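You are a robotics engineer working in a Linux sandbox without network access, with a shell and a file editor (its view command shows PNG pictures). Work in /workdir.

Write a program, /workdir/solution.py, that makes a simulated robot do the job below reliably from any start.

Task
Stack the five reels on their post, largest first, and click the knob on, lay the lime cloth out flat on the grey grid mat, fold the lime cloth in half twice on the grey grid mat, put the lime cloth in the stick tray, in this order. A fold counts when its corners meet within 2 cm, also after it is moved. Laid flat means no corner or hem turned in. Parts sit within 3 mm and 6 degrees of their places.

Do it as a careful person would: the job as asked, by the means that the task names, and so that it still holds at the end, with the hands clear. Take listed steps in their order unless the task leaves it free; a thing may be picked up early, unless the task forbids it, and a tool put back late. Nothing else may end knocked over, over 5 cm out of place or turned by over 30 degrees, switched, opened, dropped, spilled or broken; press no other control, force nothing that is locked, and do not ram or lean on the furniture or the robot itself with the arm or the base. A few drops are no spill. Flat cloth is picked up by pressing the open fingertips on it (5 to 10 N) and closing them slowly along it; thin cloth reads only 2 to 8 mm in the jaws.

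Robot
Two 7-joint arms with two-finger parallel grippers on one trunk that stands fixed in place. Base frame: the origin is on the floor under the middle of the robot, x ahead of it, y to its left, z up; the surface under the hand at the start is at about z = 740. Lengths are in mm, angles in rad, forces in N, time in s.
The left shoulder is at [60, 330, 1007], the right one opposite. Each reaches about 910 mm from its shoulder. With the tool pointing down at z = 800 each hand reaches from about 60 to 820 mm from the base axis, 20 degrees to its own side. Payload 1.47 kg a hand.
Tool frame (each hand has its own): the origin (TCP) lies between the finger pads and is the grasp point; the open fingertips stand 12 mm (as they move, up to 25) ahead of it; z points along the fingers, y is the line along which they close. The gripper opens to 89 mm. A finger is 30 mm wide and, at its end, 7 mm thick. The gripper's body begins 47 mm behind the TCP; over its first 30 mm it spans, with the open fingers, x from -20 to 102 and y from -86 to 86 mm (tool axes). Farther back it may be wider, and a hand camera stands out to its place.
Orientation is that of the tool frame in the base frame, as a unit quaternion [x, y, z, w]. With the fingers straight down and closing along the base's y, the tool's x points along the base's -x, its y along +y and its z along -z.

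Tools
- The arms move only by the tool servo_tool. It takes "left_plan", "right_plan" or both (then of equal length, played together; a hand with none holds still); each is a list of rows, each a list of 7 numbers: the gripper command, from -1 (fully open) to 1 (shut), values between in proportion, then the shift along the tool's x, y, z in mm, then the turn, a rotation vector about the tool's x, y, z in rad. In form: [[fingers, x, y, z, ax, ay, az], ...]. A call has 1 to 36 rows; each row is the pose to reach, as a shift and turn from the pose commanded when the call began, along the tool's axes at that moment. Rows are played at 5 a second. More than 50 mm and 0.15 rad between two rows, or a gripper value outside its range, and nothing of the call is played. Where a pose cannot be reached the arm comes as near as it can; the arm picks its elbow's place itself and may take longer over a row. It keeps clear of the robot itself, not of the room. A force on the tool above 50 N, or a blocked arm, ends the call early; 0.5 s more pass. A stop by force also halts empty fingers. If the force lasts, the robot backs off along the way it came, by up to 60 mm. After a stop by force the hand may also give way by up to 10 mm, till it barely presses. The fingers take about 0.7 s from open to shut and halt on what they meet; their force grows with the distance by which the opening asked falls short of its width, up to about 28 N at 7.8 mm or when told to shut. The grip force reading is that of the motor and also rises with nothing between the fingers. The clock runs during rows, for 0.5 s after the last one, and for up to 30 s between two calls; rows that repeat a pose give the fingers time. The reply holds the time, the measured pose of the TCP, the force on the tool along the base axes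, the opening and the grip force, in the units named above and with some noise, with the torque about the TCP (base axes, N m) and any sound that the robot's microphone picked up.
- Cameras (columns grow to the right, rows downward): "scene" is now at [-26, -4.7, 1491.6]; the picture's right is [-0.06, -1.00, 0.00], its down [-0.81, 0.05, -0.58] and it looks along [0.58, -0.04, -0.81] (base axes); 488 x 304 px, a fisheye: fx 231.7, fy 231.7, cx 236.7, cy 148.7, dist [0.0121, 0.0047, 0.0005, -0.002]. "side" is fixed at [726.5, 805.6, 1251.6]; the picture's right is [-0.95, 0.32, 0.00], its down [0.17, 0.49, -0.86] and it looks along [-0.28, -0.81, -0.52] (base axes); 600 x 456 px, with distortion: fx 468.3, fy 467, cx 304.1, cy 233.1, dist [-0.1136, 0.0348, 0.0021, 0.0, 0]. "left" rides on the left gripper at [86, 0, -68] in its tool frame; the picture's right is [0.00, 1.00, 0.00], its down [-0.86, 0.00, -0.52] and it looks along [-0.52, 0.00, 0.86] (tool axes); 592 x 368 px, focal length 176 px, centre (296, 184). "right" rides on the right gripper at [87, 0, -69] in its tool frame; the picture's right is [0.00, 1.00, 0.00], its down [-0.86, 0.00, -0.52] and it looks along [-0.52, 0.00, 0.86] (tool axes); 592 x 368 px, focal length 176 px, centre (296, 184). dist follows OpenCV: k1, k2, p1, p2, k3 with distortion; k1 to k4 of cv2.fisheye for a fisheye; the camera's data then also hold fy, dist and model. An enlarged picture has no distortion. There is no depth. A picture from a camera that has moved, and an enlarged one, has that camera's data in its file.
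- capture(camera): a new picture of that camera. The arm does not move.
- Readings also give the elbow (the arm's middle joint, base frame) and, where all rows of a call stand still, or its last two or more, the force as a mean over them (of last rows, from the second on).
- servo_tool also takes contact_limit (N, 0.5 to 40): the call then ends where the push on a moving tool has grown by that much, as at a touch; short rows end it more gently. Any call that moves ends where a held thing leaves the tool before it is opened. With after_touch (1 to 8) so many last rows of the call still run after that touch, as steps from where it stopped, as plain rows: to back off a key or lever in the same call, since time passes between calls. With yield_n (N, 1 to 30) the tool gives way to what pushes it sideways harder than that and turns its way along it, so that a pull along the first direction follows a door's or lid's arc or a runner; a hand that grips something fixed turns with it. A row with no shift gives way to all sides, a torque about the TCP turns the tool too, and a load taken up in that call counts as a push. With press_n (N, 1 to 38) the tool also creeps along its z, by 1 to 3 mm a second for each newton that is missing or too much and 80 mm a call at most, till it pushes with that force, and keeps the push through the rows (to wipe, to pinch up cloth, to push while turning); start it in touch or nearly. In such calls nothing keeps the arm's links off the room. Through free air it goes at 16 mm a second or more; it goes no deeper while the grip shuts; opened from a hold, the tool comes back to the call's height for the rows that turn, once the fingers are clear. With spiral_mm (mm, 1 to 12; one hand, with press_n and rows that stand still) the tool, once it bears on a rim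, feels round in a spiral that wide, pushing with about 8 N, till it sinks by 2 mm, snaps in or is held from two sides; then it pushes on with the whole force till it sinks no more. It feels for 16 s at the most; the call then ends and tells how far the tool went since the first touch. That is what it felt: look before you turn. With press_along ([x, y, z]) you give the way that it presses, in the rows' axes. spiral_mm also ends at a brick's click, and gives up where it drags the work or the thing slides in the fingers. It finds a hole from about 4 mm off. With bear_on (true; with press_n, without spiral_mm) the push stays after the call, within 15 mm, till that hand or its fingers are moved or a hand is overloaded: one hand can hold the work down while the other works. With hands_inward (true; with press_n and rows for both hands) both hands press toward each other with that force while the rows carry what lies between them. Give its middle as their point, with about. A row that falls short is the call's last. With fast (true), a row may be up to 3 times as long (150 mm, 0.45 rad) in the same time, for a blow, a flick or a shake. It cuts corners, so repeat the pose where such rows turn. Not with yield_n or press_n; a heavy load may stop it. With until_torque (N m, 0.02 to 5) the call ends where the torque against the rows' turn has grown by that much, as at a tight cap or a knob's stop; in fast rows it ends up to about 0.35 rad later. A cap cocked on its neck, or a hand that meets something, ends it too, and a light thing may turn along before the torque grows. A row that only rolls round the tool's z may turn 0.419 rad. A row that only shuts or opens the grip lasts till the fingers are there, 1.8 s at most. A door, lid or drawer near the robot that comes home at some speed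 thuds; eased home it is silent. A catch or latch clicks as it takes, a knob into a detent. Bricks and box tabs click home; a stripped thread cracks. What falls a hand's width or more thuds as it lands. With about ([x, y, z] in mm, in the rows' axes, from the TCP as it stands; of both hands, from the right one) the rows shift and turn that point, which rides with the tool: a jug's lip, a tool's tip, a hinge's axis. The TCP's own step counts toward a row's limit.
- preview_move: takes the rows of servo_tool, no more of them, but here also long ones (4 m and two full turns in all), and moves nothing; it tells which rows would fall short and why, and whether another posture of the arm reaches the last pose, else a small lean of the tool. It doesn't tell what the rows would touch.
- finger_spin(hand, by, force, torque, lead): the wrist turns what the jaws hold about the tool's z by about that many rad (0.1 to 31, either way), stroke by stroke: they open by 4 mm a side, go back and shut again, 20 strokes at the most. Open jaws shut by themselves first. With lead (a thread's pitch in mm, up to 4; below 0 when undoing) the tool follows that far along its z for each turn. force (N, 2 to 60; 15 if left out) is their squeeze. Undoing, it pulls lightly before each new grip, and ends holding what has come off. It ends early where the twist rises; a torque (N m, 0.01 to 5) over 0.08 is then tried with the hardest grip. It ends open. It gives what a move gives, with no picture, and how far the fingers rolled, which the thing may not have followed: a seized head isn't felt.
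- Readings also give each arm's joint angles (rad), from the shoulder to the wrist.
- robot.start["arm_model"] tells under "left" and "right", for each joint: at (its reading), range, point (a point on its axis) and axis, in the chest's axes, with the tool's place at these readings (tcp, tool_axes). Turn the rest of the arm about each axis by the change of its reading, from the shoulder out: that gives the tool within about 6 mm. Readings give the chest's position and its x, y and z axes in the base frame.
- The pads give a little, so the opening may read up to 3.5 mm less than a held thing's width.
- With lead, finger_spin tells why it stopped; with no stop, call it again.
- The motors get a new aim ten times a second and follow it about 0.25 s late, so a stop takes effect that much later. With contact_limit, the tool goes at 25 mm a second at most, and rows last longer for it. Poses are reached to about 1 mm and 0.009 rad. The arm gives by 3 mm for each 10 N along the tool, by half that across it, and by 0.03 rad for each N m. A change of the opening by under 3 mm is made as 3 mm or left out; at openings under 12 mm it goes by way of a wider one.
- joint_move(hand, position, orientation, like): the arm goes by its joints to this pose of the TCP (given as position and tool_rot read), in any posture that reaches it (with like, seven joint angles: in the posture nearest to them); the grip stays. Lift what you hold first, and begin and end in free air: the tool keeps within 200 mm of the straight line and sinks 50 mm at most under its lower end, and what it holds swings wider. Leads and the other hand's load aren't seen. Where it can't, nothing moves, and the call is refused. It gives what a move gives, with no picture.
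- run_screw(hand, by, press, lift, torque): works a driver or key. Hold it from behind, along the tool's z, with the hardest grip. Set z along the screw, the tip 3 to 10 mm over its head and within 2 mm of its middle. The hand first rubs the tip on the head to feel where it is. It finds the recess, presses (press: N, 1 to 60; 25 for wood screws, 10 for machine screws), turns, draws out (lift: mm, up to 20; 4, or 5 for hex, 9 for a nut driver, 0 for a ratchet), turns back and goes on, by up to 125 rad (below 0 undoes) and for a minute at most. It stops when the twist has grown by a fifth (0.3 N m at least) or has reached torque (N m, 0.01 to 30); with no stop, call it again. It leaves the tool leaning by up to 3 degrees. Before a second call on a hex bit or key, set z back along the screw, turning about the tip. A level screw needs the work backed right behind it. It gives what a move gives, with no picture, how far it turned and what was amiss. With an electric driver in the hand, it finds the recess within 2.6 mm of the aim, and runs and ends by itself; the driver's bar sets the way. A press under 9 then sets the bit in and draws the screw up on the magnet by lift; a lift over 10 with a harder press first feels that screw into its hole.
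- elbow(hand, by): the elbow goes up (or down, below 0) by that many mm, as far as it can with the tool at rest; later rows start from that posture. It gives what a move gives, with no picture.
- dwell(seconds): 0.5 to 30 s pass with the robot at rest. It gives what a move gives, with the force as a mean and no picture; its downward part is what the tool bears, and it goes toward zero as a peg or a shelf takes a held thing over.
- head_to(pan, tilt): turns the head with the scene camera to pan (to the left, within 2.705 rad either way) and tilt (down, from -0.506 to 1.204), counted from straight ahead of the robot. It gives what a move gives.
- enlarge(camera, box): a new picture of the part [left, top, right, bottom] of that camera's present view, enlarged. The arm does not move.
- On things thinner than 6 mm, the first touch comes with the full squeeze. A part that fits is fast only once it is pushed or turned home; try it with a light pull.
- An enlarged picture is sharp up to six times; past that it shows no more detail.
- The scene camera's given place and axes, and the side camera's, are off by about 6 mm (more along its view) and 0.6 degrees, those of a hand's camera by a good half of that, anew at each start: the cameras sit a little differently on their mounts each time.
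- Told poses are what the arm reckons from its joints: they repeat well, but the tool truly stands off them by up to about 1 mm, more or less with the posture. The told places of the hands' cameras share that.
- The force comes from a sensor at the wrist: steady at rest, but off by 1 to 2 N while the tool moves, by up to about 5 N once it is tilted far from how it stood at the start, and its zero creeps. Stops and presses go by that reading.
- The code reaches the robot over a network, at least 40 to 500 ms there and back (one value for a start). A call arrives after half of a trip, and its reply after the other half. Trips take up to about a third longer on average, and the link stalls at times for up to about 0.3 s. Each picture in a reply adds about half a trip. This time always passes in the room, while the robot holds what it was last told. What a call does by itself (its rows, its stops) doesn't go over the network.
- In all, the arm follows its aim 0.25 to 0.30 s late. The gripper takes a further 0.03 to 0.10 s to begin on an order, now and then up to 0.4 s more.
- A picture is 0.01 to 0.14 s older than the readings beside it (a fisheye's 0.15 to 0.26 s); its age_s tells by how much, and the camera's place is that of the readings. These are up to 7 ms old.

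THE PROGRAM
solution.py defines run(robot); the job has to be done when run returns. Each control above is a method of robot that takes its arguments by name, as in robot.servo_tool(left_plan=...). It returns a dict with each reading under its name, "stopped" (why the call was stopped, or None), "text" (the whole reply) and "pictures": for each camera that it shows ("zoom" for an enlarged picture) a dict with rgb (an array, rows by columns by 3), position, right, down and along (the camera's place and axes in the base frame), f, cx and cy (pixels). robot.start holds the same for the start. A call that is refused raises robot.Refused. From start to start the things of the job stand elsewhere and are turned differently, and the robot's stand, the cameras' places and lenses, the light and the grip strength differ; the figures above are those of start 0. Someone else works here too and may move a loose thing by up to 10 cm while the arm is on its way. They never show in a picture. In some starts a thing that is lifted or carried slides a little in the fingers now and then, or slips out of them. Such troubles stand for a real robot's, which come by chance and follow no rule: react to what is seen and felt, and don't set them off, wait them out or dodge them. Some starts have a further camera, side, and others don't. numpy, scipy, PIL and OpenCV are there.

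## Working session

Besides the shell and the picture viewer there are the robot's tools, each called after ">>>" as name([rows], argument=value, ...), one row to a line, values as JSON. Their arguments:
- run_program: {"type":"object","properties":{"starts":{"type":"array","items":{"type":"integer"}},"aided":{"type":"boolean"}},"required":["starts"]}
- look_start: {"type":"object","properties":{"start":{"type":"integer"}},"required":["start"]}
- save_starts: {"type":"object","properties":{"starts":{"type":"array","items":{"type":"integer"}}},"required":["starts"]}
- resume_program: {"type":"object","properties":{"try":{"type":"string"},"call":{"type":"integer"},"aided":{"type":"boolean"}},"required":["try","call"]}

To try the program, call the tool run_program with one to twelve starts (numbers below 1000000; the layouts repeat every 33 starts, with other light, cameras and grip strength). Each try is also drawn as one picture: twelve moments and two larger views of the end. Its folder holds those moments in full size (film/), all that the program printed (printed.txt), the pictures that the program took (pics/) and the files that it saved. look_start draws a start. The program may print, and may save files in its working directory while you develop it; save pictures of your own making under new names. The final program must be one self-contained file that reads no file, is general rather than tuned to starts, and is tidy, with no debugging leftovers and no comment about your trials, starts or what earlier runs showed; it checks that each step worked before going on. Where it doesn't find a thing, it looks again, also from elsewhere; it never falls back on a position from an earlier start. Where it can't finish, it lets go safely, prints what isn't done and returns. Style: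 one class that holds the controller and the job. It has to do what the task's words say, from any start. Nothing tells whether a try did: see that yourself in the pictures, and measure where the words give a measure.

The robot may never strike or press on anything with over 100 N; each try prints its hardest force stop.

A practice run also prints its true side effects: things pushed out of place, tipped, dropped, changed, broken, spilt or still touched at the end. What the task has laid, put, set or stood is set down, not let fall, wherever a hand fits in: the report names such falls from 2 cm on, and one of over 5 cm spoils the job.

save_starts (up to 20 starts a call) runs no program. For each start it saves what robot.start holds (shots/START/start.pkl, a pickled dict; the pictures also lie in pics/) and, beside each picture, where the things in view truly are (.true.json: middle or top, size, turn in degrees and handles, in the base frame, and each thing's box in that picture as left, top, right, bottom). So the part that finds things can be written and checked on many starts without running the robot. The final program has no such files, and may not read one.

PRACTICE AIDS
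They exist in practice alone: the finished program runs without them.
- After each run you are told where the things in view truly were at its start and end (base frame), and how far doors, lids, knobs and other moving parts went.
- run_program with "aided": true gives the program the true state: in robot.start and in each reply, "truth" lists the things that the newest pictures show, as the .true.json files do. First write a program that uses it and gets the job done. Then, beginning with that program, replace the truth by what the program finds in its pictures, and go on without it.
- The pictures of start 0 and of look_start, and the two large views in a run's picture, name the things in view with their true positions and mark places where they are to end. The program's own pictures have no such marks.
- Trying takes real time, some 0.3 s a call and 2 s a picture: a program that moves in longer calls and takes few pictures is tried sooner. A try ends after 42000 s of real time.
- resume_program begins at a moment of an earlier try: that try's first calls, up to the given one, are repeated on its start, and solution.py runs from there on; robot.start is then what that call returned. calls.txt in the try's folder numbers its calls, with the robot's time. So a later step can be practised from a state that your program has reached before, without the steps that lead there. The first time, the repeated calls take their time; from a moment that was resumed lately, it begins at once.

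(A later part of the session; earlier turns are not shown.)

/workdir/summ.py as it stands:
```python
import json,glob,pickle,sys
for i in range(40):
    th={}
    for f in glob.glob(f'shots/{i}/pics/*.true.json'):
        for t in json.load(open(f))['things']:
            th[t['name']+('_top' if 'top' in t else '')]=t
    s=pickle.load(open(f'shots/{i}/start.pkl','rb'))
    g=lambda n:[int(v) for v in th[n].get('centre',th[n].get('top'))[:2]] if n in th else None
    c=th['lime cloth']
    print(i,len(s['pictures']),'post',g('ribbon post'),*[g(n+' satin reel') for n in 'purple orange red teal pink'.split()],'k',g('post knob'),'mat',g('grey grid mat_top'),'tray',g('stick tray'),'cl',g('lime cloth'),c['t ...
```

View /workdir/pics/m0.png

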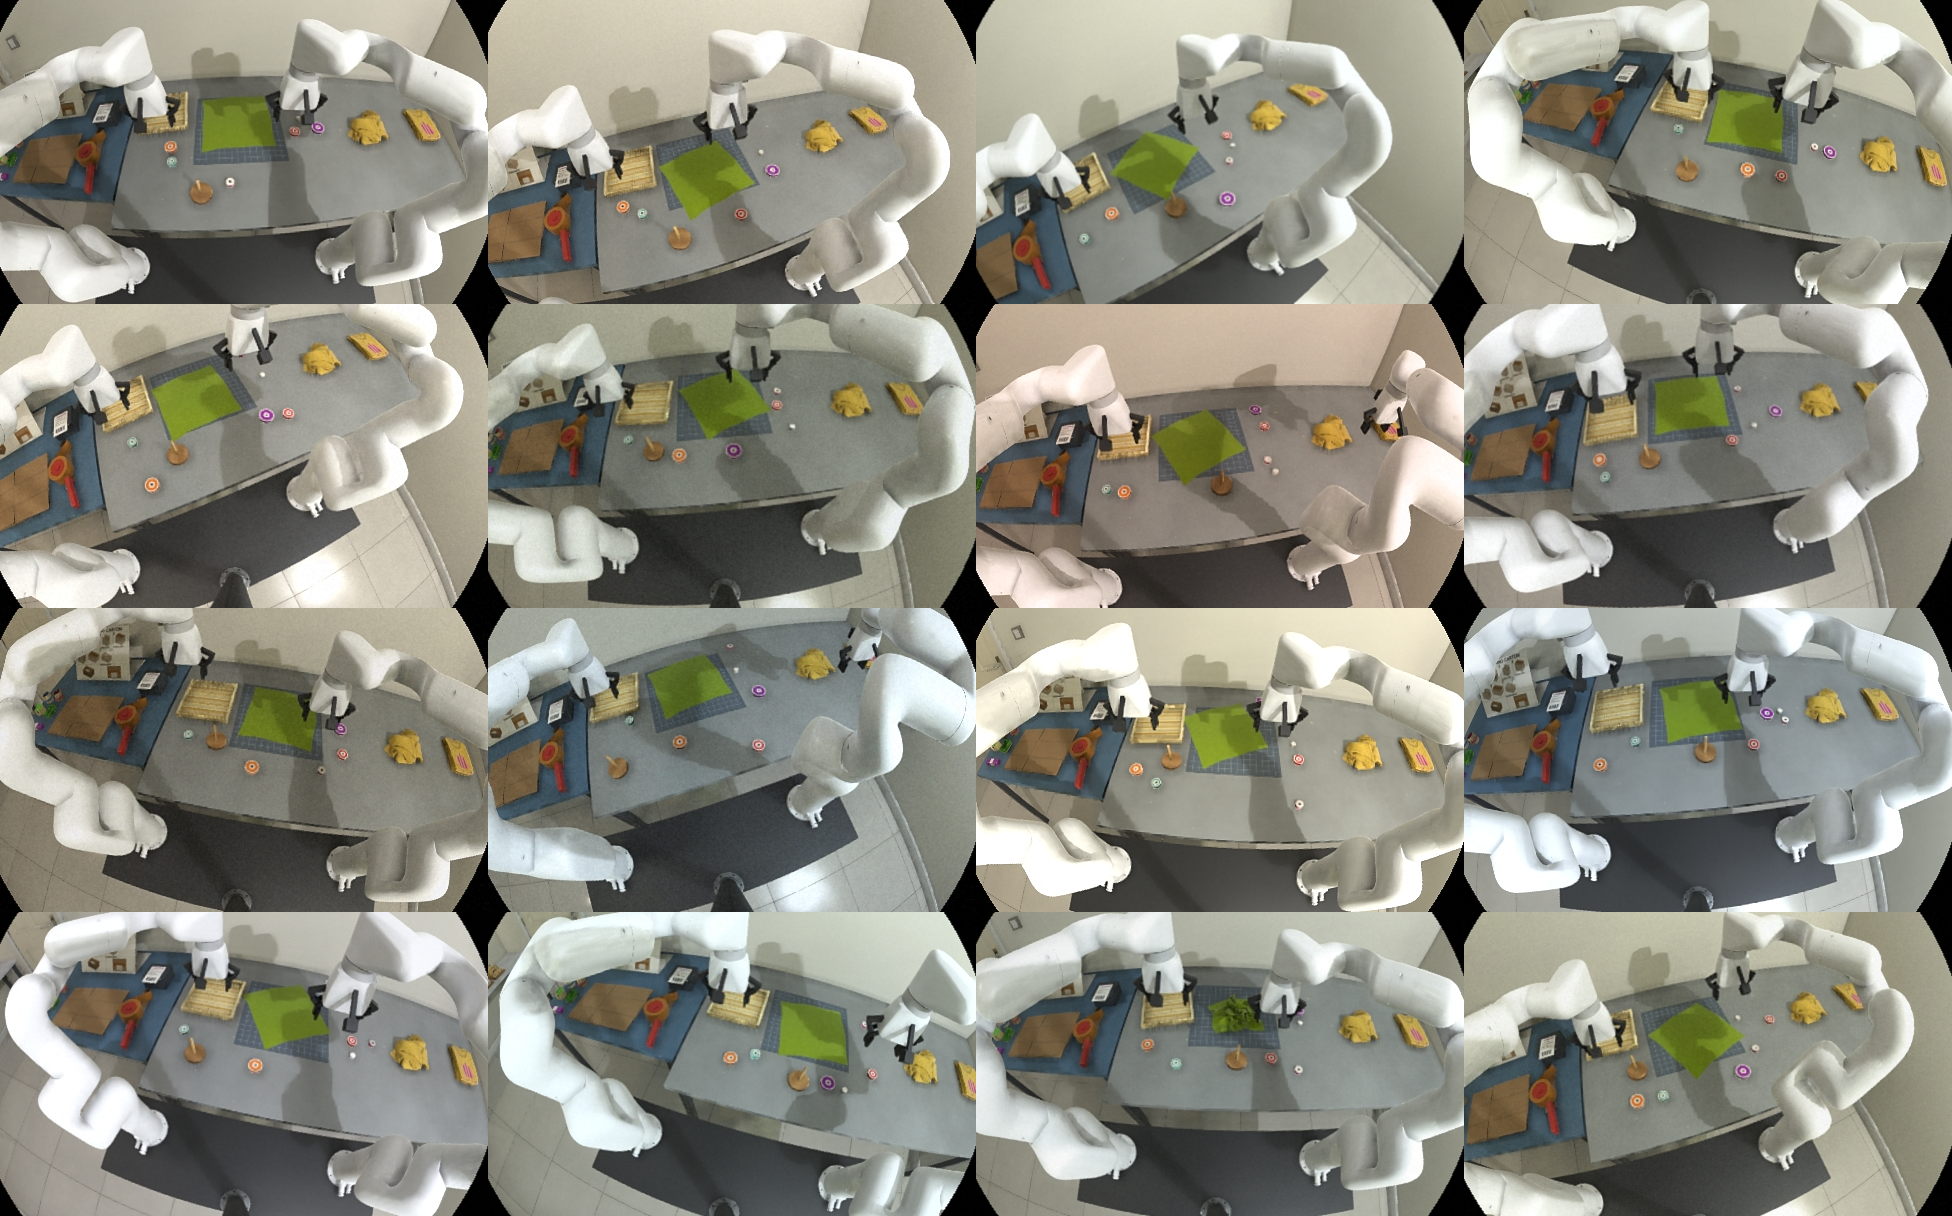

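```bash
cd /workdir; python3 - <<'E'
import cv2,numpy as np,json
rows=[]
for i in (14,27,10):
    a=cv2.imread(f'/workdir/shots/{i}/pics/000_side.png')
    b=cv2.imread(f'/workdir/shots/{i}/pics/000_right.png')
    c=cv2.imread(f'/workdir/shots/{i}/pics/000_left.png')
    H=456
    r=np.zeros((H,600+592*2,3),np.uint8); r[:a.shape[0],:a.shape[1]]=a[:H,:600]; r[:368,600:1192]=b; r[:368,1192:]=c
    rows.append(r)
    for t in json.load(open(f'/workdir/shots/{i}/pics/000_scene.true.json'))['things']:
        if 'cloth' in t['name']: print(t)
cv2.imwrite('/workdir/pics/m.png',np.vstack(rows))
E
```

```text
{'name': 'lime cloth', 'centre': [672.0, -57.0, 754.0], 'corners': [[554.0, 18.0, 754.0], [590.0, -185.0, 743.0], [780.0, -125.0, 743.0], [717.0, 66.0, 743.0]], 'top_z': 784.0, 'own_corners': [[574.0, 27.0, 743.0], [590.0, -185.0, 743.0], [780.0, -125.0, 743.0], [717.0, 66.0, 743.0]], 'lies_open': 0.45, 'box': [232, 83, 289, 122]}
{'name': 'lime cloth', 'centre': [622.0, -207.0, 754.0], 'corners': [[504.0, -132.0, 754.0], [541.0, -335.0, 743.0], [730.0, -275.0, 743.0], [668.0, -84.0, 743.0]], 'top_z': 784.0, 'own_corners': [[525.0, -123.0, 743.0], [541.0, -335.0, 743.0], [730.0, -275.0, 743.0], [668.0, -84.0, 743.0]], 'lies_open': 0.45, 'box': [267, 125, 326, 166]}
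{'name': 'lime cloth', 'centre': [673.0, -8.0, 742.0], 'corners': [[465.0, 67.0, 743.0], [594.0, -199.0, 743.0], [870.0, -81.0, 741.0], [748.0, 176.0, 750.0]], 'top_z': 762.0, 'own_corners': [[465.0, 67.0, 743.0], [594.0, -199.0, 743.0], [870.0, -81.0, 741.0], [741.0, 178.0, 762.0]], 'lies_open': 1.0, 'box': [209, 96, 292, 161]}
```

View /workdir/pics/m.png

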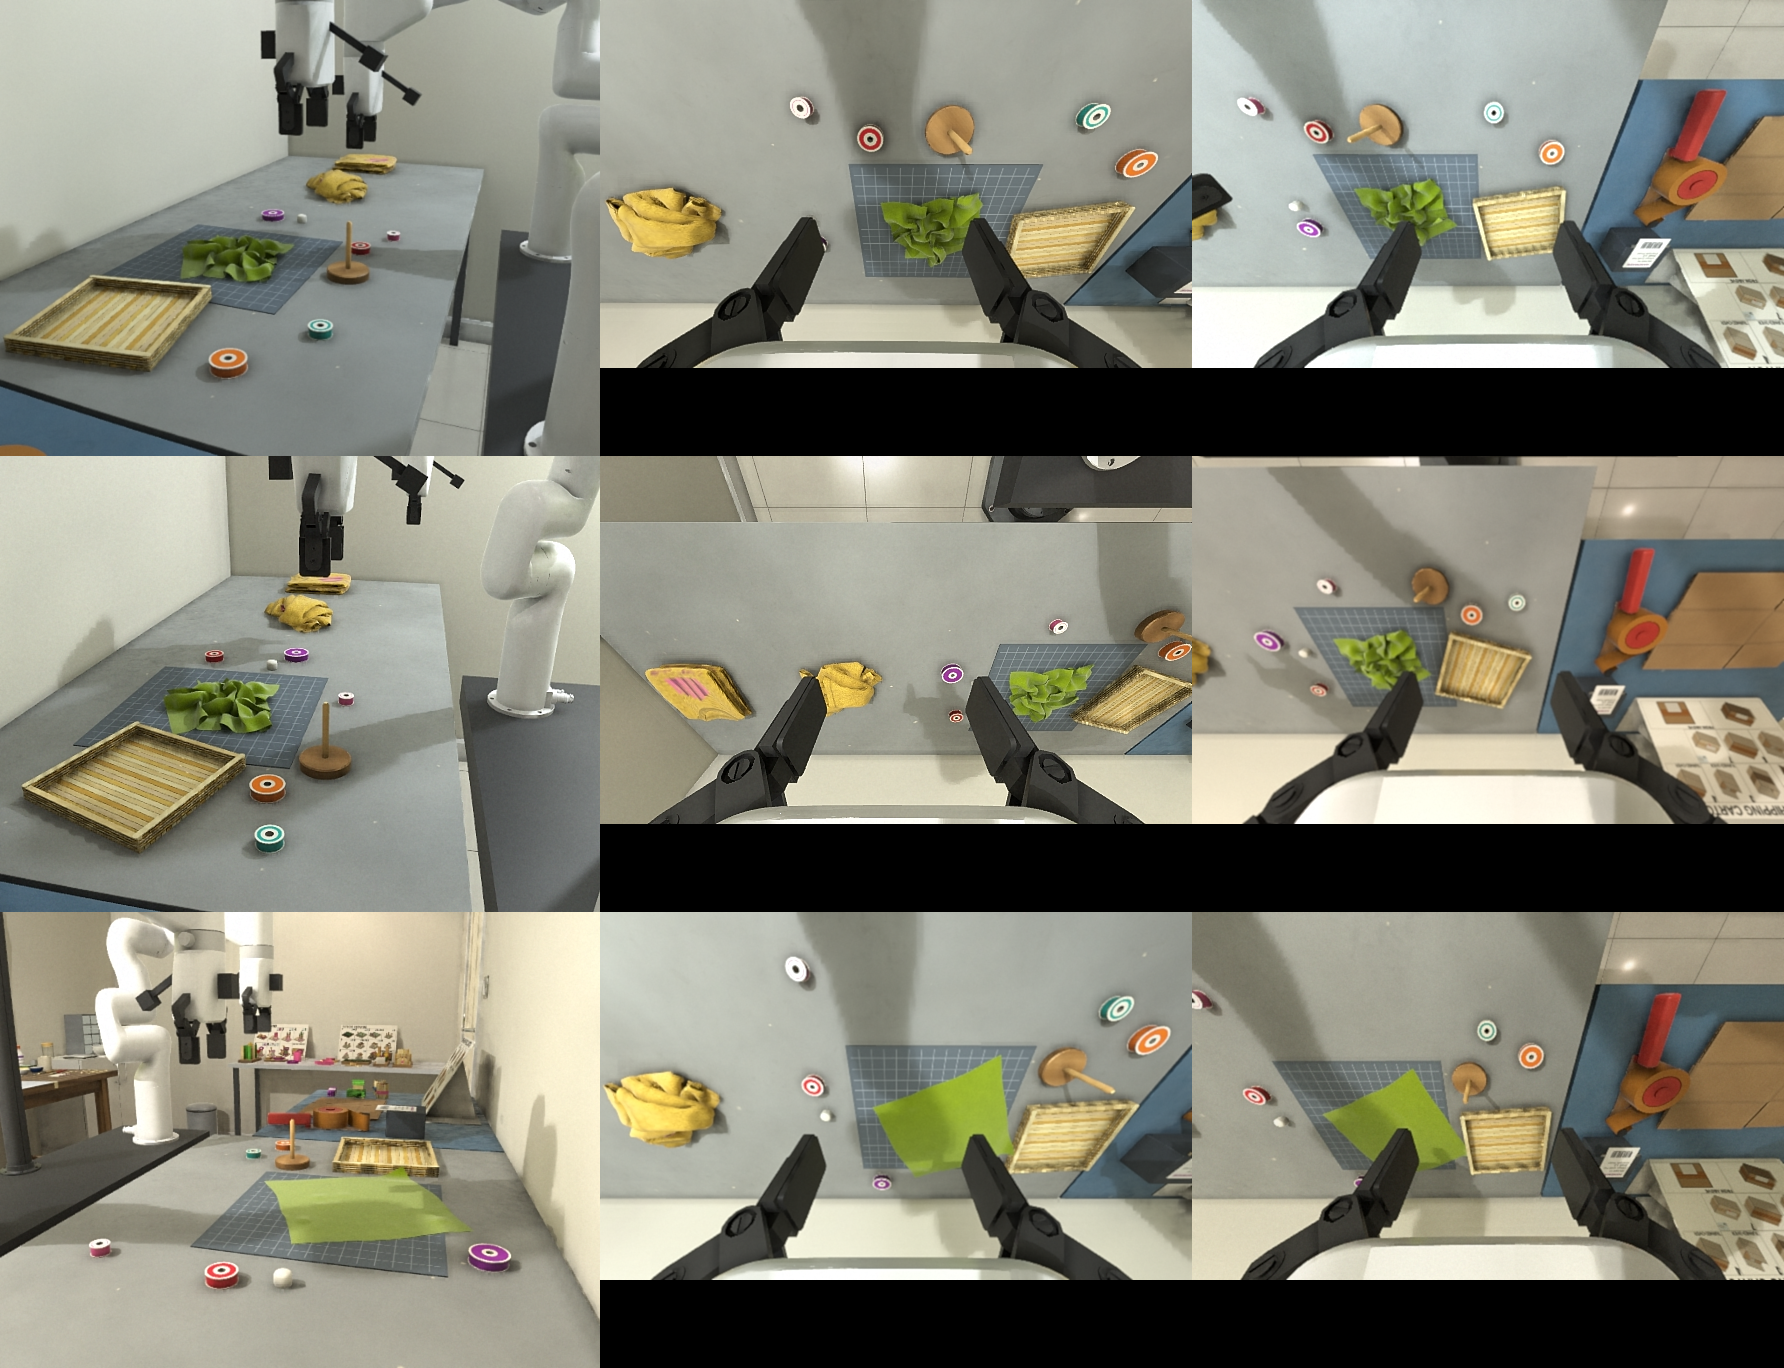

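```bash
cd /workdir
cat > solution.py <<'E'
import time, pickle, os
import numpy as np
from scipy.spatial.transform import Rotation as Rot
from PIL import Image

def down(yaw):
    return Rot.from_euler('z', yaw).as_matrix() @ np.diag([-1., 1, -1])

def run(robot):
    st = robot.start
    print(os.getcwd(), os.listdir('.'))
    print([m for m in dir(robot) if not m.startswith('_')])
    T = {t['name']: t for t in st['truth']}
    print(list(T))
    last = [st]
    def move(h, p, R, g=-1):
        p0 = np.array(last[0][h + '_position']); R0 = Rot.from_quat(last[0][h + '_tool_rot']).as_matrix()
        d = R0.T @ (np.array(p) - p0); rv = Rot.from_matrix(R0.T @ R).as_rotvec()
        n = int(max(np.linalg.norm(d) / 35, np.linalg.norm(rv) / .12)) + 1
        rows = [[g] + list(d * (i + 1) / n) + list(rv * (i + 1) / n) for i in range(n)]
        t = time.time()
        r = robot.servo_tool(**{h + '_plan': [[float(v) for v in q] for q in rows]})
        print('move', n, time.time() - t, list(r.get('pictures', {})), r['stopped'], r[h + '_position'], p)
        last[0] = r
        return r
    def shot(h, name, P, half=40):
        t = time.time()
        c = robot.capture(camera=h)['pictures'][h]
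        t1 = time.time()
        Image.fromarray(c['rgb']).save(name + '.png')
        d = np.array(P) - c['position']
        u = c['cx'] + c['f'] * d @ c['right'] / (d @ c['along']); v = c['cy'] + c['f'] * d @ c['down'] / (d @ c['along'])
        r = robot.enlarge(camera=h, box=[int(u - half), int(v - half), int(u + half), int(v + half)])
        z = r['pictures']['zoom']
        print(name, t1 - t, time.time() - t1, u, v, {k: (v if k != 'rgb' else v.shape) for k, v in z.items()})
        Image.fromarray(z['rgb']).save(name + '_z.png')
        return r
    k = np.array(T['post knob']['centre'])
    r = move('right', k + [0, 0, 60], down(0))
    print(r['text']); print(list(r))
    r = shot('right', 'knob', k)
    print(r['text'])
    shot('right', 'red', T['red satin reel']['centre'])
    shot('right', 'purple', T['purple satin reel']['centre'], 60)
    p = np.array(T['ribbon post']['centre'])
    move('left', [p[0], p[1], 900], down(0))
    shot('left', 'post', [p[0], p[1], 820], 70)
    shot('left', 'pink', T['pink satin reel']['centre'])
    r = robot.preview_move(right_plan=[[-1, -300, 0, 0, 0, 0, 0]])
    print(r['text'], list(r))
    r = robot.head_to(pan=0, tilt=0.9)
    print(r['text'], list(r.get('pictures', {})))
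    shot_ = robot.enlarge(camera='scene', box=[150, 70, 350, 220])
    z = shot_['pictures']['zoom']; print({k: (v if k != 'rgb' else v.shape) for k, v in z.items()})
    Image.fromarray(z['rgb']).save('scene_z.png')
    for g in (0, 0.5, 1):
        r = robot.servo_tool(left_plan=[[g, 0, 0, 0, 0, 0, 0]])
        print(g, r['left_grip_width'], r['left_grip_force'], r['clock'])
        Image.fromarray(robot.capture(camera='left')['pictures']['left']['rgb']).save(f'grip{g}.png')
    import devonly
E
touch devonly.py
```

```text
(no output)
```

>>> run_program(starts=[0], aided=true)

```text
start 0: the program crashed; ended at 19 s after 21 calls; force stops 0; side effects: none; picture: runs/003_start0/film.png
truly, at the start (base frame, mm): ribbon post middle [324.0, 98.0, 794.0], turned 93.0 degrees; purple satin reel middle [602.0, -403.0, 748.0], turned -164.0 degrees; orange satin reel middle [531.0, 229.0, 748.0], turned 4.0 degrees; red satin reel middle [585.0, -292.0, 748.0], turned 173.0 degrees; teal satin reel middle [460.0, 216.0, 748.0], turned -11.0 degrees; pink satin reel middle [362.0, -7.0, 748.0], turned -25.0 degrees; post knob middle [659.0, -323.0, 750.0], turned 85.0 degrees; lime cloth middle [669.0, -48.0, 742.0], its own corners [[505.0, 102.0, 743.0], [520.0, -200.0, 743.0], [823.0, -191.0, 743.0], [808.0, 111.0, 745.0]], 100% lying open; grey grid mat top [635.0, -55.0, 742.0], turned 90.0 degrees; stick tray top [735.0, 290.0, 744.0], turned -85.0 degrees; stick tray middle [735.0, 290.0, 752.0], turned -85.0 degrees
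truly, at the end (base frame, mm): ribbon post middle [324.0, 98.0, 794.0], turned 93.0 degrees; purple satin reel middle [602.0, -403.0, 748.0], turned -164.0 degrees; orange satin reel middle [531.0, 229.0, 748.0], turned 4.0 degrees; red satin reel middle [585.0, -292.0, 748.0], turned 173.0 degrees; teal satin reel middle [460.0, 216.0, 748.0], turned -11.0 degrees; pink satin reel middle [362.0, -7.0, 748.0], turned -25.0 degrees; post knob middle [659.0, -323.0, 750.0], turned 85.0 degrees; lime cloth middle [669.0, -48.0, 742.0], its own corners [[505.0, 102.0, 743.0], [520.0, -200.0, 743.0], [823.0, -191.0, 743.0], [808.0, 111.0, 745.0]], 100% lying open; grey grid mat top [635.0, -55.0, 742.0], turned 90.0 degrees; stick tray top [735.0, 290.0, 744.0], turned -85.0 degrees; yellow painting t-shirt middle [590.0, -669.0, 765.0], its own corners (two of the hem, then the upper outer ends) [[580.0, -692.0, 741.0], [574.0, -669.0, 793.0], [540.0, -753.0, 741.0], [550.0, -573.0, 741.0]], the middle of its top edge [717.0, -730.0, 747.0], 21% lying open
'f': 539.6, 'cx': 639.5, 'cy': 368.0, 'age_s': 0.038, 'rgb': (368, 592, 3)}
move 6 1.2056801319122314 [] None [323.9, 98.1, 899.8] [np.float64(324.0), np.float64(98.0), 900]
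post 0.43557119369506836 0.6015102863311768 295.82104641701017 180.5967589674394 {'position': array([238. ,  98.3, 968.2]), 'right': array([ 5.e-04,  1.e+00, -3.e-04]), 'down': array([ 8.549e-01, -2.000e-04,  5.188e-01]), 'along': array([ 5.188e-01, -6.000e-04, -8.549e-01]), 'f': 462.5, 'cx': 298.6, 'cy': 194.5, 'age_s': 0.04, 'rgb': (368, 592, 3)}
pink 0.527759313583374 0.5634405612945557 222.867129695904 178.15672502022127 {'position': array([238.1,  98.2, 968.3]), 'right': array([ 5.e-04,  1.e+00, -4.e-04]), 'down': array([ 8.548e-01, -2.000e-04,  5.189e-01]), 'along': array([ 5.189e-01, -6.000e-04, -8.548e-01]), 'f': 809.3, 'cx': 636.4, 'cy': 211.6, 'age_s': 0.028, 'rgb': (368, 592, 3)}
right hand would fall short: row 1 (row 1: the arm is stretched; short by 177.0 mm and 0.0 rad; no clear posture reaches the last pose from here) ['stopped', 'text', 'right hand would fall short', 'truth', 'pictures']
clock: 12.1
left_position: [323.9, 98.1, 899.8]
left_tool_rot: [0.0, 1.0, 0.0, 0.0]
left_ft_force: [0.2, 0.2, -0.1]
left_torque: [-0.03, 0.03, 0.0]
left_grip_width: 88.9
left_grip_force: 0.1
left_joint angles: [0.791, -0.312, -0.068, 2.562, -0.026, 0.89, -2.398]
left_elbow: [34.1, 360.9, 1302.0]
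right_position: [658.3, -322.8, 809.0]
right_tool_rot: [-0.001, 1.0, 0.0, 0.0]
right_ft_force: [0.3, 0.0, 0.5]
right_torque: [0.0, 0.04, 0.01]
right_grip_width: 88.9
right_grip_force: 0.1
right_joint angles: [2.471, -0.838, -2.255, 1.621, -0.73, 1.042, -2.704]
right_elbow: [272.9, -447.0, 1178.1]
chest position: [-0.1, -0.0, 1007.1]
chest axes: [[1.0, 0.0, 0.0], [0.0, 1.0, 0.0], [0.0, 0.0, 1.0]]
head pan, tilt: [0.0, 0.902] []
{'position': array([ -22.9,   -0. , 1495.3]), 'right': array([-1.e-04, -1.e+00,  0.e+00]), 'down': array([-7.845e-01,  1.000e-04, -6.201e-01]), 'along': array([ 6.201e-01, -1.000e-04, -7.845e-01]), 'f': 508.0, 'cx': 207.0, 'cy': 253.6, 'age_s': 0.212, 'rgb': (488, 488, 3)}
0 44.8 0.0 14.2
0.5 22.0 0.0 16.0
1 0.0 23.1 18.0
Traceback (most recent call last):
  File "solution.py", line 60, in run
    import devonly
ModuleNotFoundError: No module named 'devonly'
```

```bash
cd /workdir; ls runs/003_start0 runs/003_start0/pics; head -c 2500 runs/003_start0/printed.txt; cat runs/003_start0/calls.txt | cut -c1-150 | head -8; cat > mont.py <<'E'
import sys,cv2,numpy as np
# mont.py out cols scale files...
out,cols,sc=sys.argv[1],int(sys.argv[2]),float(sys.argv[3])
ims=[]
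for f in sys.argv[4:]:
    im=cv2.imread(f)
    if im is None: print('missing',f); continue
    im=cv2.resize(im,None,fx=sc,fy=sc,interpolation=cv2.INTER_AREA if sc<1 else cv2.INTER_CUBIC)
    t='/'.join(f.split('/')[1:])[-40:]
    cv2.putText(im,t,(3,12),0,.4,(0,0,0),3); cv2.putText(im,t,(3,12),0,.4,(255,255,255),1)
    ims.append(im)
H=max(i.shape[0] for i in ims);W=max(i.shape[1] for i in ims)
rows=(len(ims)+cols-1)//cols
M=np.zeros((rows*H,cols*W,3),np.uint8)
for k,i in enumerate(ims): M[k//cols*H:k//cols*H+i.shape[0],k%cols*W:k%cols*W+i.shape[1]]=i
cv2.imwrite(out,M)
E
R=runs/003_start0; python3 mont.py pics/m.png 3 1 $R/knob.png $R/knob_z.png $R/red_z.png $R/purple_z.png $R/post_z.png $R/pink_z.png $R/grip0.png $R/grip1.png $R/scene_z.png
```

```text
runs/003_start0:
calls.txt
film
film.png
grip0.5.png
grip0.png
grip1.png
knob.png
knob_z.png
pics
pink.png
pink_z.png
post.png
post_z.png
printed.txt
purple.png
purple_z.png
red.png
red_z.png
scene_z.png
solution.py

runs/003_start0/pics:
000_left.json
000_left.png
000_right.json
000_right.png
000_scene.json
000_scene.png
000_side.json
000_side.png
002_right.json
002_right.png
003_zoom.json
003_zoom.png
004_right.json
004_right.png
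005_zoom.json
005_zoom.png
006_right.json
006_right.png
008_zoom.json
008_zoom.png
010_left.json
010_left.png
011_zoom.json
011_zoom.png
012_left.json
012_left.png
013_zoom.json
013_zoom.png
017_zoom.json
017_zoom.png
019_left.json
019_left.png
022_left.json
022_left.png
024_left.json
024_left.png
/workdir/runs/003_start0 ['.link', 'solution.py', 'printed.txt', 'pics']
['Refused', 'start']
['ribbon post', 'purple satin reel', 'orange satin reel', 'red satin reel', 'teal satin reel', 'pink satin reel', 'post knob', 'lime cloth', 'grey grid mat', 'stick tray']
move 10 1.4890592098236084 [] None [659.1, -322.7, 809.6] [ 659. -323.  810.]
clock: 2.7
left_position: [417.9, 198.9, 1025.4]
left_tool_rot: [0.0, 1.0, 0.0, 0.001]
left_ft_force: [0.1, 0.3, -0.1]
left_torque: [-0.05, 0.01, 0.0]
left_grip_width: 88.9
left_grip_force: 0.1
left_joint angles: [0.668, -0.344, -0.274, 2.204, -0.096, 1.269, -2.704]
left_elbow: [29.2, 372.9, 1299.9]
right_position: [659.1, -322.7, 809.6]
right_tool_rot: [-0.001, 1.0, 0.001, -0.001]
right_ft_force: [0.6, 0.0, 0.3]
right_torque: [0.01, 0.07, 0.0]
right_grip_width: 88.9
right_grip_force: 0.1
right_joint angles: [2.473, -0.84, -2.255, 1.616, -0.728, 1.047, -2.705]
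right_elbow: [274.0, -447.2, 1178.1]
right joints allow a turn about the tool's z of: [4.189, -0.524]
chest position: [-0.1, 0.1, 1007.1]
chest axes: [[1.0, 0.0, 0.0], [0.0, 1.0, -0.0001], [0.0, 0.0001, 1.0]]
head pan, tilt: [-0.061, 0.949]
['stopped', 'text', 'clock', 'left_position', 'left_tool_rot', 'left_ft_force', 'left_torque', 'left_grip_width', 'left_grip_force', 'left_joint angles', 'left_elbow', 'right_position', 'right_tool_rot', 'right_ft_force', 'right_torque', 'right_grip_width', 'right_grip_force', 'right_joint angles', 'right_elbow', "right joints allow a turn about the tool's z of", 'chest position', 'chest axes', 'head pan, tilt', 'truth', 'pictures']
knob 0.4586293697357178 0.6310458183288574 295.20453270996643 191.91533136093443 {'position': array([ 572.5, -322.2,  878.8]), 'right': array([-2.e-04,  1.e+00,  1.e-04]), 'down': array([8.545e-01, 1.000e-04, 5.194e-01]), 'along': array([ 5.194e-01,  3.000e-04, -8.545e-01]), 'f': 809.3, 'cx': 300.6, 'cy': 151.8, 'age_s': 0.039, 'rgb': (368, 592, 3)}
4.60 times; it has an f, cx and cy of its own
red 0.5291321277618408 0.5864455699920654 340.89246888648836 98.84879470020165 {'position': array([ 572.5, -322.2,  878.8]), 'right': array([-2.e-04,  1.e+00,  2.e-04]), 'down': array([8.545e-01, 1.000e-04, 5.194e-01]), 'along': array([ 5.194e-01,  4.000e-04, -8.545e-01]), 'f': 809.3, 'cx': 93.6, 'cy': 579.6, 'age_s': 0.017, 'rgb': (368, 592, 3)}
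purple 0.5237793922424316 0.5857715606689453 184.09603134239336 124.83368620206524 {'position': array([ 572.5, -322.2,  878.8]), 'right': array([-2.e-04,  1.e+00,  1 2.7 s servo_tool
2 3.0 s capture
3 3.6 s enlarge
4 4.2 s capture
5 4.7 s enlarge
6 5.3 s capture
7 5.9 s enlarge
8 8.2 s servo_tool
```

View /workdir/pics/m.png

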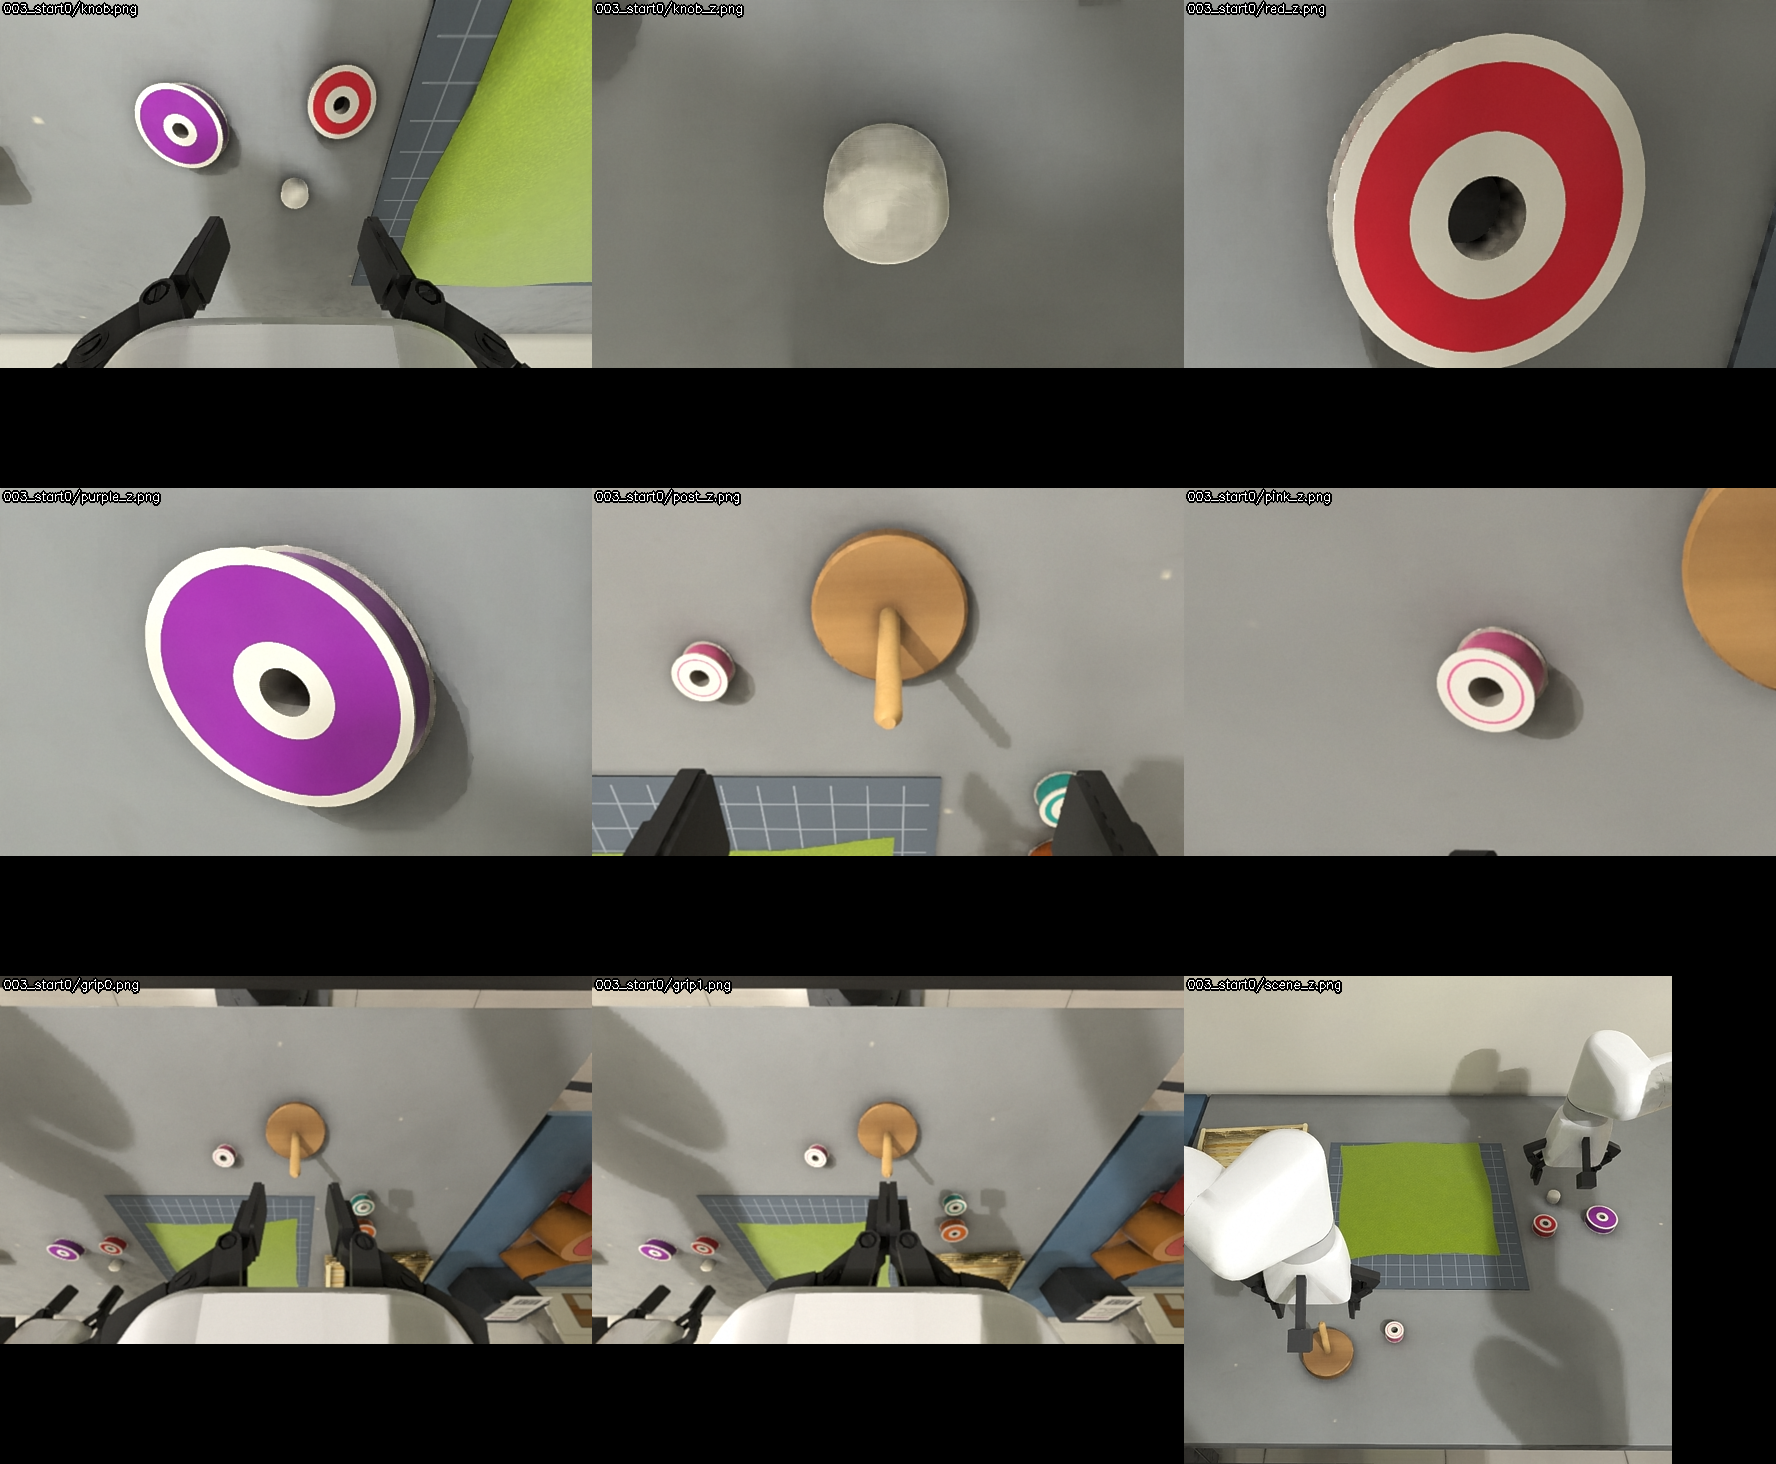

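```bash
cd /workdir
mkdir -p dev; cat > dev/base.py <<'E'
import time, pickle, os
import numpy as np
import cv2
from scipy.spatial.transform import Rotation as Rot
from PIL import Image
np.set_printoptions(precision=1, suppress=True, linewidth=200)
SH = {'left': np.array([60., 330, 1007]), 'right': np.array([60., -330, 1007])}
def frame(az, tilt=0.):
    c, s, ct, st = np.cos(az), np.sin(az), np.cos(tilt), np.sin(tilt)
    return np.array([[ct * c, s, st * c], [ct * s, -c, st * s], [st, 0, -ct]])
def tip(w): return 12 + np.sqrt(55 ** 2 - (35.465 - (89 - w) / 2) ** 2) - 42.04
def wrap(a): return (a + np.pi) % (2 * np.pi) - np.pi
def A(*v): return np.array(v, float)
rad = np.radians
class B:
    def __init__(s, robot):
        s.r = robot; s.last = robot.start; s.w = {h: robot.start[h + '_grip_width'] for h in SH}; s.n = 0
        for h in SH:
            if s.w[h] < 10: s.w[h] = 0
        s.T = {}; s.tr(robot.start)
    def tr(s, r):
        for t in r.get('truth', []): s.T[t['name'] + ('_top' if 'top' in t else '')] = t
    def call(s, name, **k):
        r = getattr(s.r, name)(**k)
        if 'left_position' in r: s.last = r
        s.tr(r)
        return r
    def p(s, h): return np.array(s.last[h + '_position'])
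    def R(s, h): return Rot.from_quat(s.last[h + '_tool_rot']).as_matrix()
    def F(s, h): return np.array(s.last[h + '_ft_force'])
    def azt(s, h):
        R = s.R(h); az = np.arctan2(R[0, 1], -R[1, 1])
        return az, np.arctan2(R[0, 2] * np.cos(az) + R[1, 2] * np.sin(az), -R[2, 2])
    def play(s, paths, **k):
        n = max(len(v) for v in paths.values())
        for i0 in range(0, n, 36):
            plan = {}
            for h, pa in paths.items():
                pa = pa + [pa[-1]] * (n - len(pa))
                p0, R0 = s.p(h), s.R(h)
                plan[h + '_plan'] = [[float(np.clip(1 - w / 44.5, -1, 1))] + [float(v) for v in R0.T @ (p - p0)] + [float(v) for v in Rot.from_matrix(R0.T @ R).as_rotvec()] for p, R, w in pa[i0:i0 + 36]]
                s.w[h] = pa[i0:i0 + 36][-1][2]
            r = s.call('servo_tool', **plan, **k)
            if r['stopped']: print('STOP', r['stopped']); break
        return r
    def line(s, h, p, az=None, tilt=None, w=None, step=40, n=None):
        p0 = s.p(h); a0, t0 = s.azt(h); p = np.array(p, float)
        az = a0 if az is None else az; tilt = t0 if tilt is None else tilt; w = s.w[h] if w is None else w
        radial = lambda q: np.arctan2(*(q - SH[h])[1::-1])
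        sg = 1 if h == 'right' else -1
        rel = lambda a, q: wrap(a - radial(q) - sg * .4) + sg * .4 + radial(q)
        a0, az = rel(a0, p0), rel(az, p)
        n = n or int(max(np.linalg.norm(p - p0) / step, np.hypot(az - a0, tilt - t0) / .13)) + 1
        return [(p0 + (p - p0) * u, frame(a0 + (az - a0) * u, t0 + (tilt - t0) * u), w) for u in np.arange(1, n + 1) / n]
    def go(s, h, p, az=None, tilt=None, w=None, step=40, **k):
        pa = s.line(h, p, az, tilt, w, step)
        for i in range(0, len(pa), 20):
            r = s.play({h: pa[i:i + 20]}, **k)
            if r['stopped']: return r
        e = np.linalg.norm(s.p(h) - p)
        if e > 4: print('short', h, e, s.p(h), p, s.last[h + '_joint angles'], r['text'][:0])
        return r
    def go2(s, pl, pr, step=30, **k):
        n = int(max(np.linalg.norm(s.p('left') - pl), np.linalg.norm(s.p('right') - pr)) / step) + 1
        return s.play({'left': s.line('left', pl, n=n), 'right': s.line('right', pr, n=n)}, **k)
    def grip(s, ws, n=1, **k):
        return s.play({h: [(s.p(h), s.R(h), s.w[h] + (w - s.w[h]) * (i + 1) / n) for i in range(n)] for h, w in ws.items()}, **k)
    def look(s, cam, P, size, name=None):
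        c = s.r.start['pictures'].get(cam) if cam == 'side' else None
        if c is None: c = s.call('capture', camera=cam)['pictures'][cam]
        d = np.array(P, float) - c['position']
        x, y, z = d @ c['right'], d @ c['down'], d @ c['along']
        k = 1 / z
        if c.get('model') == 'fisheye': k = np.arctan2(np.hypot(x, y), z) / np.hypot(x, y)
        u, v, half = c['cx'] + c['f'] * x * k, c['cy'] + c['f'] * y * k, c['f'] * size / 2 / np.linalg.norm(d)
        H, W = c['rgb'].shape[:2]
        z = s.call('enlarge', camera=cam, box=[int(max(u - half, 0)), int(max(v - half * .7, 0)), int(min(u + half, W)), int(min(v + half * .7, H))])['pictures']['zoom']
        s.n += 1
        Image.fromarray(z['rgb']).save(f'v{s.n:02d}_{name}.png')
        return z
    def snap(s, cam, name):
        c = s.call('capture', camera=cam)['pictures'][cam]; s.n += 1
        Image.fromarray(c['rgb']).save(f'v{s.n:02d}_{name}.png')
        return c
    def cloth(s, msg=''):
        t = s.T['lime cloth']; print(msg, 'cloth', np.array(t['own_corners']).astype(int).tolist(), t['top_z'], t['lies_open'], 't', s.last['clock'])
        return np.array(t['own_corners'])
    def st(s, h, msg=''):
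        print(msg, h, s.p(h), 'F', s.F(h), 'w', s.last[h + '_grip_width'], s.last[h + '_grip_force'], 'j', s.last[h + '_joint angles'])
E
cat > dev/e1.py <<'E'
def run(robot):
    b = B(robot); t0 = time.time()
    C = b.cloth()
    ex = (C[3] - C[0]); ex[2] = 0; ex /= np.linalg.norm(ex); ey = A(-ex[1], ex[0], 0)
    G = {'left': C[0] + ex * 22 - ey * 18, 'right': C[1] + ex * 22 + ey * 18}
    W = {'left': 24, 'right': 24}
    az = {'left': rad(-90), 'right': rad(0)}
    az = {'left': rad(90), 'right': rad(0)}
    for h in SH:
        b.go(h, [G[h][0], G[h][1], 900], az[h], 0, W[h])
        b.go(h, [G[h][0], G[h][1], 743 + tip(W[h]) + 6])
        b.st(h)
    for h in SH:
        b.snap(h, 'pre')
        b.go(h, [G[h][0], G[h][1], 743 + tip(W[h]) - 6], step=2, contact_limit=3)
        b.st(h, 'touch')
        r = b.grip({h: W[h]}, 3, press_n=7); b.st(h, 'press')
        r = b.grip({h: 0}, 8, press_n=7); b.st(h, 'shut')
        print(r['text'][-300:])
        b.look(h, b.p(h) - [0, 0, 20], 140, 'shut')
    b.go2(b.p('left') + [0, 0, 40], b.p('right') + [0, 0, 40], step=10)
    for h in SH: b.st(h, 'up'); b.look(h, b.p(h) - [0, 0, 20], 140, 'up')
    b.look('side', [640, -50, 780], 600, 'up'); b.cloth()
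    print(time.time() - t0)
    b.go2(b.p('left') + [80, 0, 100], b.p('right') + [80, 0, 100], step=15)
    b.look('side', [640, -50, 780], 600, 'mid'); b.cloth()
    T = {'left': C[3] - ex * 22 - ey * 18, 'right': C[2] - ex * 22 + ey * 18}
    b.go2(A(690, T['left'][1], 900), A(700, T['right'][1], 900), step=15)
    b.look('side', [640, -50, 780], 600, 'mid'); b.cloth()
    b.play({h: b.line(h, [T[h][0], T[h][1], 790], rad(0) if h == 'right' else None, rad(20) if h == 'right' else None, n=12) for h in SH})
    for h in SH: b.st(h, 'end')
    b.look('side', [640, -50, 780], 600, 'end'); b.cloth()
    b.grip({h: 30 for h in SH}, 3)
    b.go2(b.p('left') + [0, 0, 80], b.p('right') + [0, 0, 80], step=15)
    b.look('side', [640, -50, 780], 600, 'rel'); b.cloth()
    b.look('scene', [640, -50, 780], 600, 'rel')
    print(time.time() - t0)
E
cat dev/base.py dev/e1.py > solution.py
```

```text
(no output)
```

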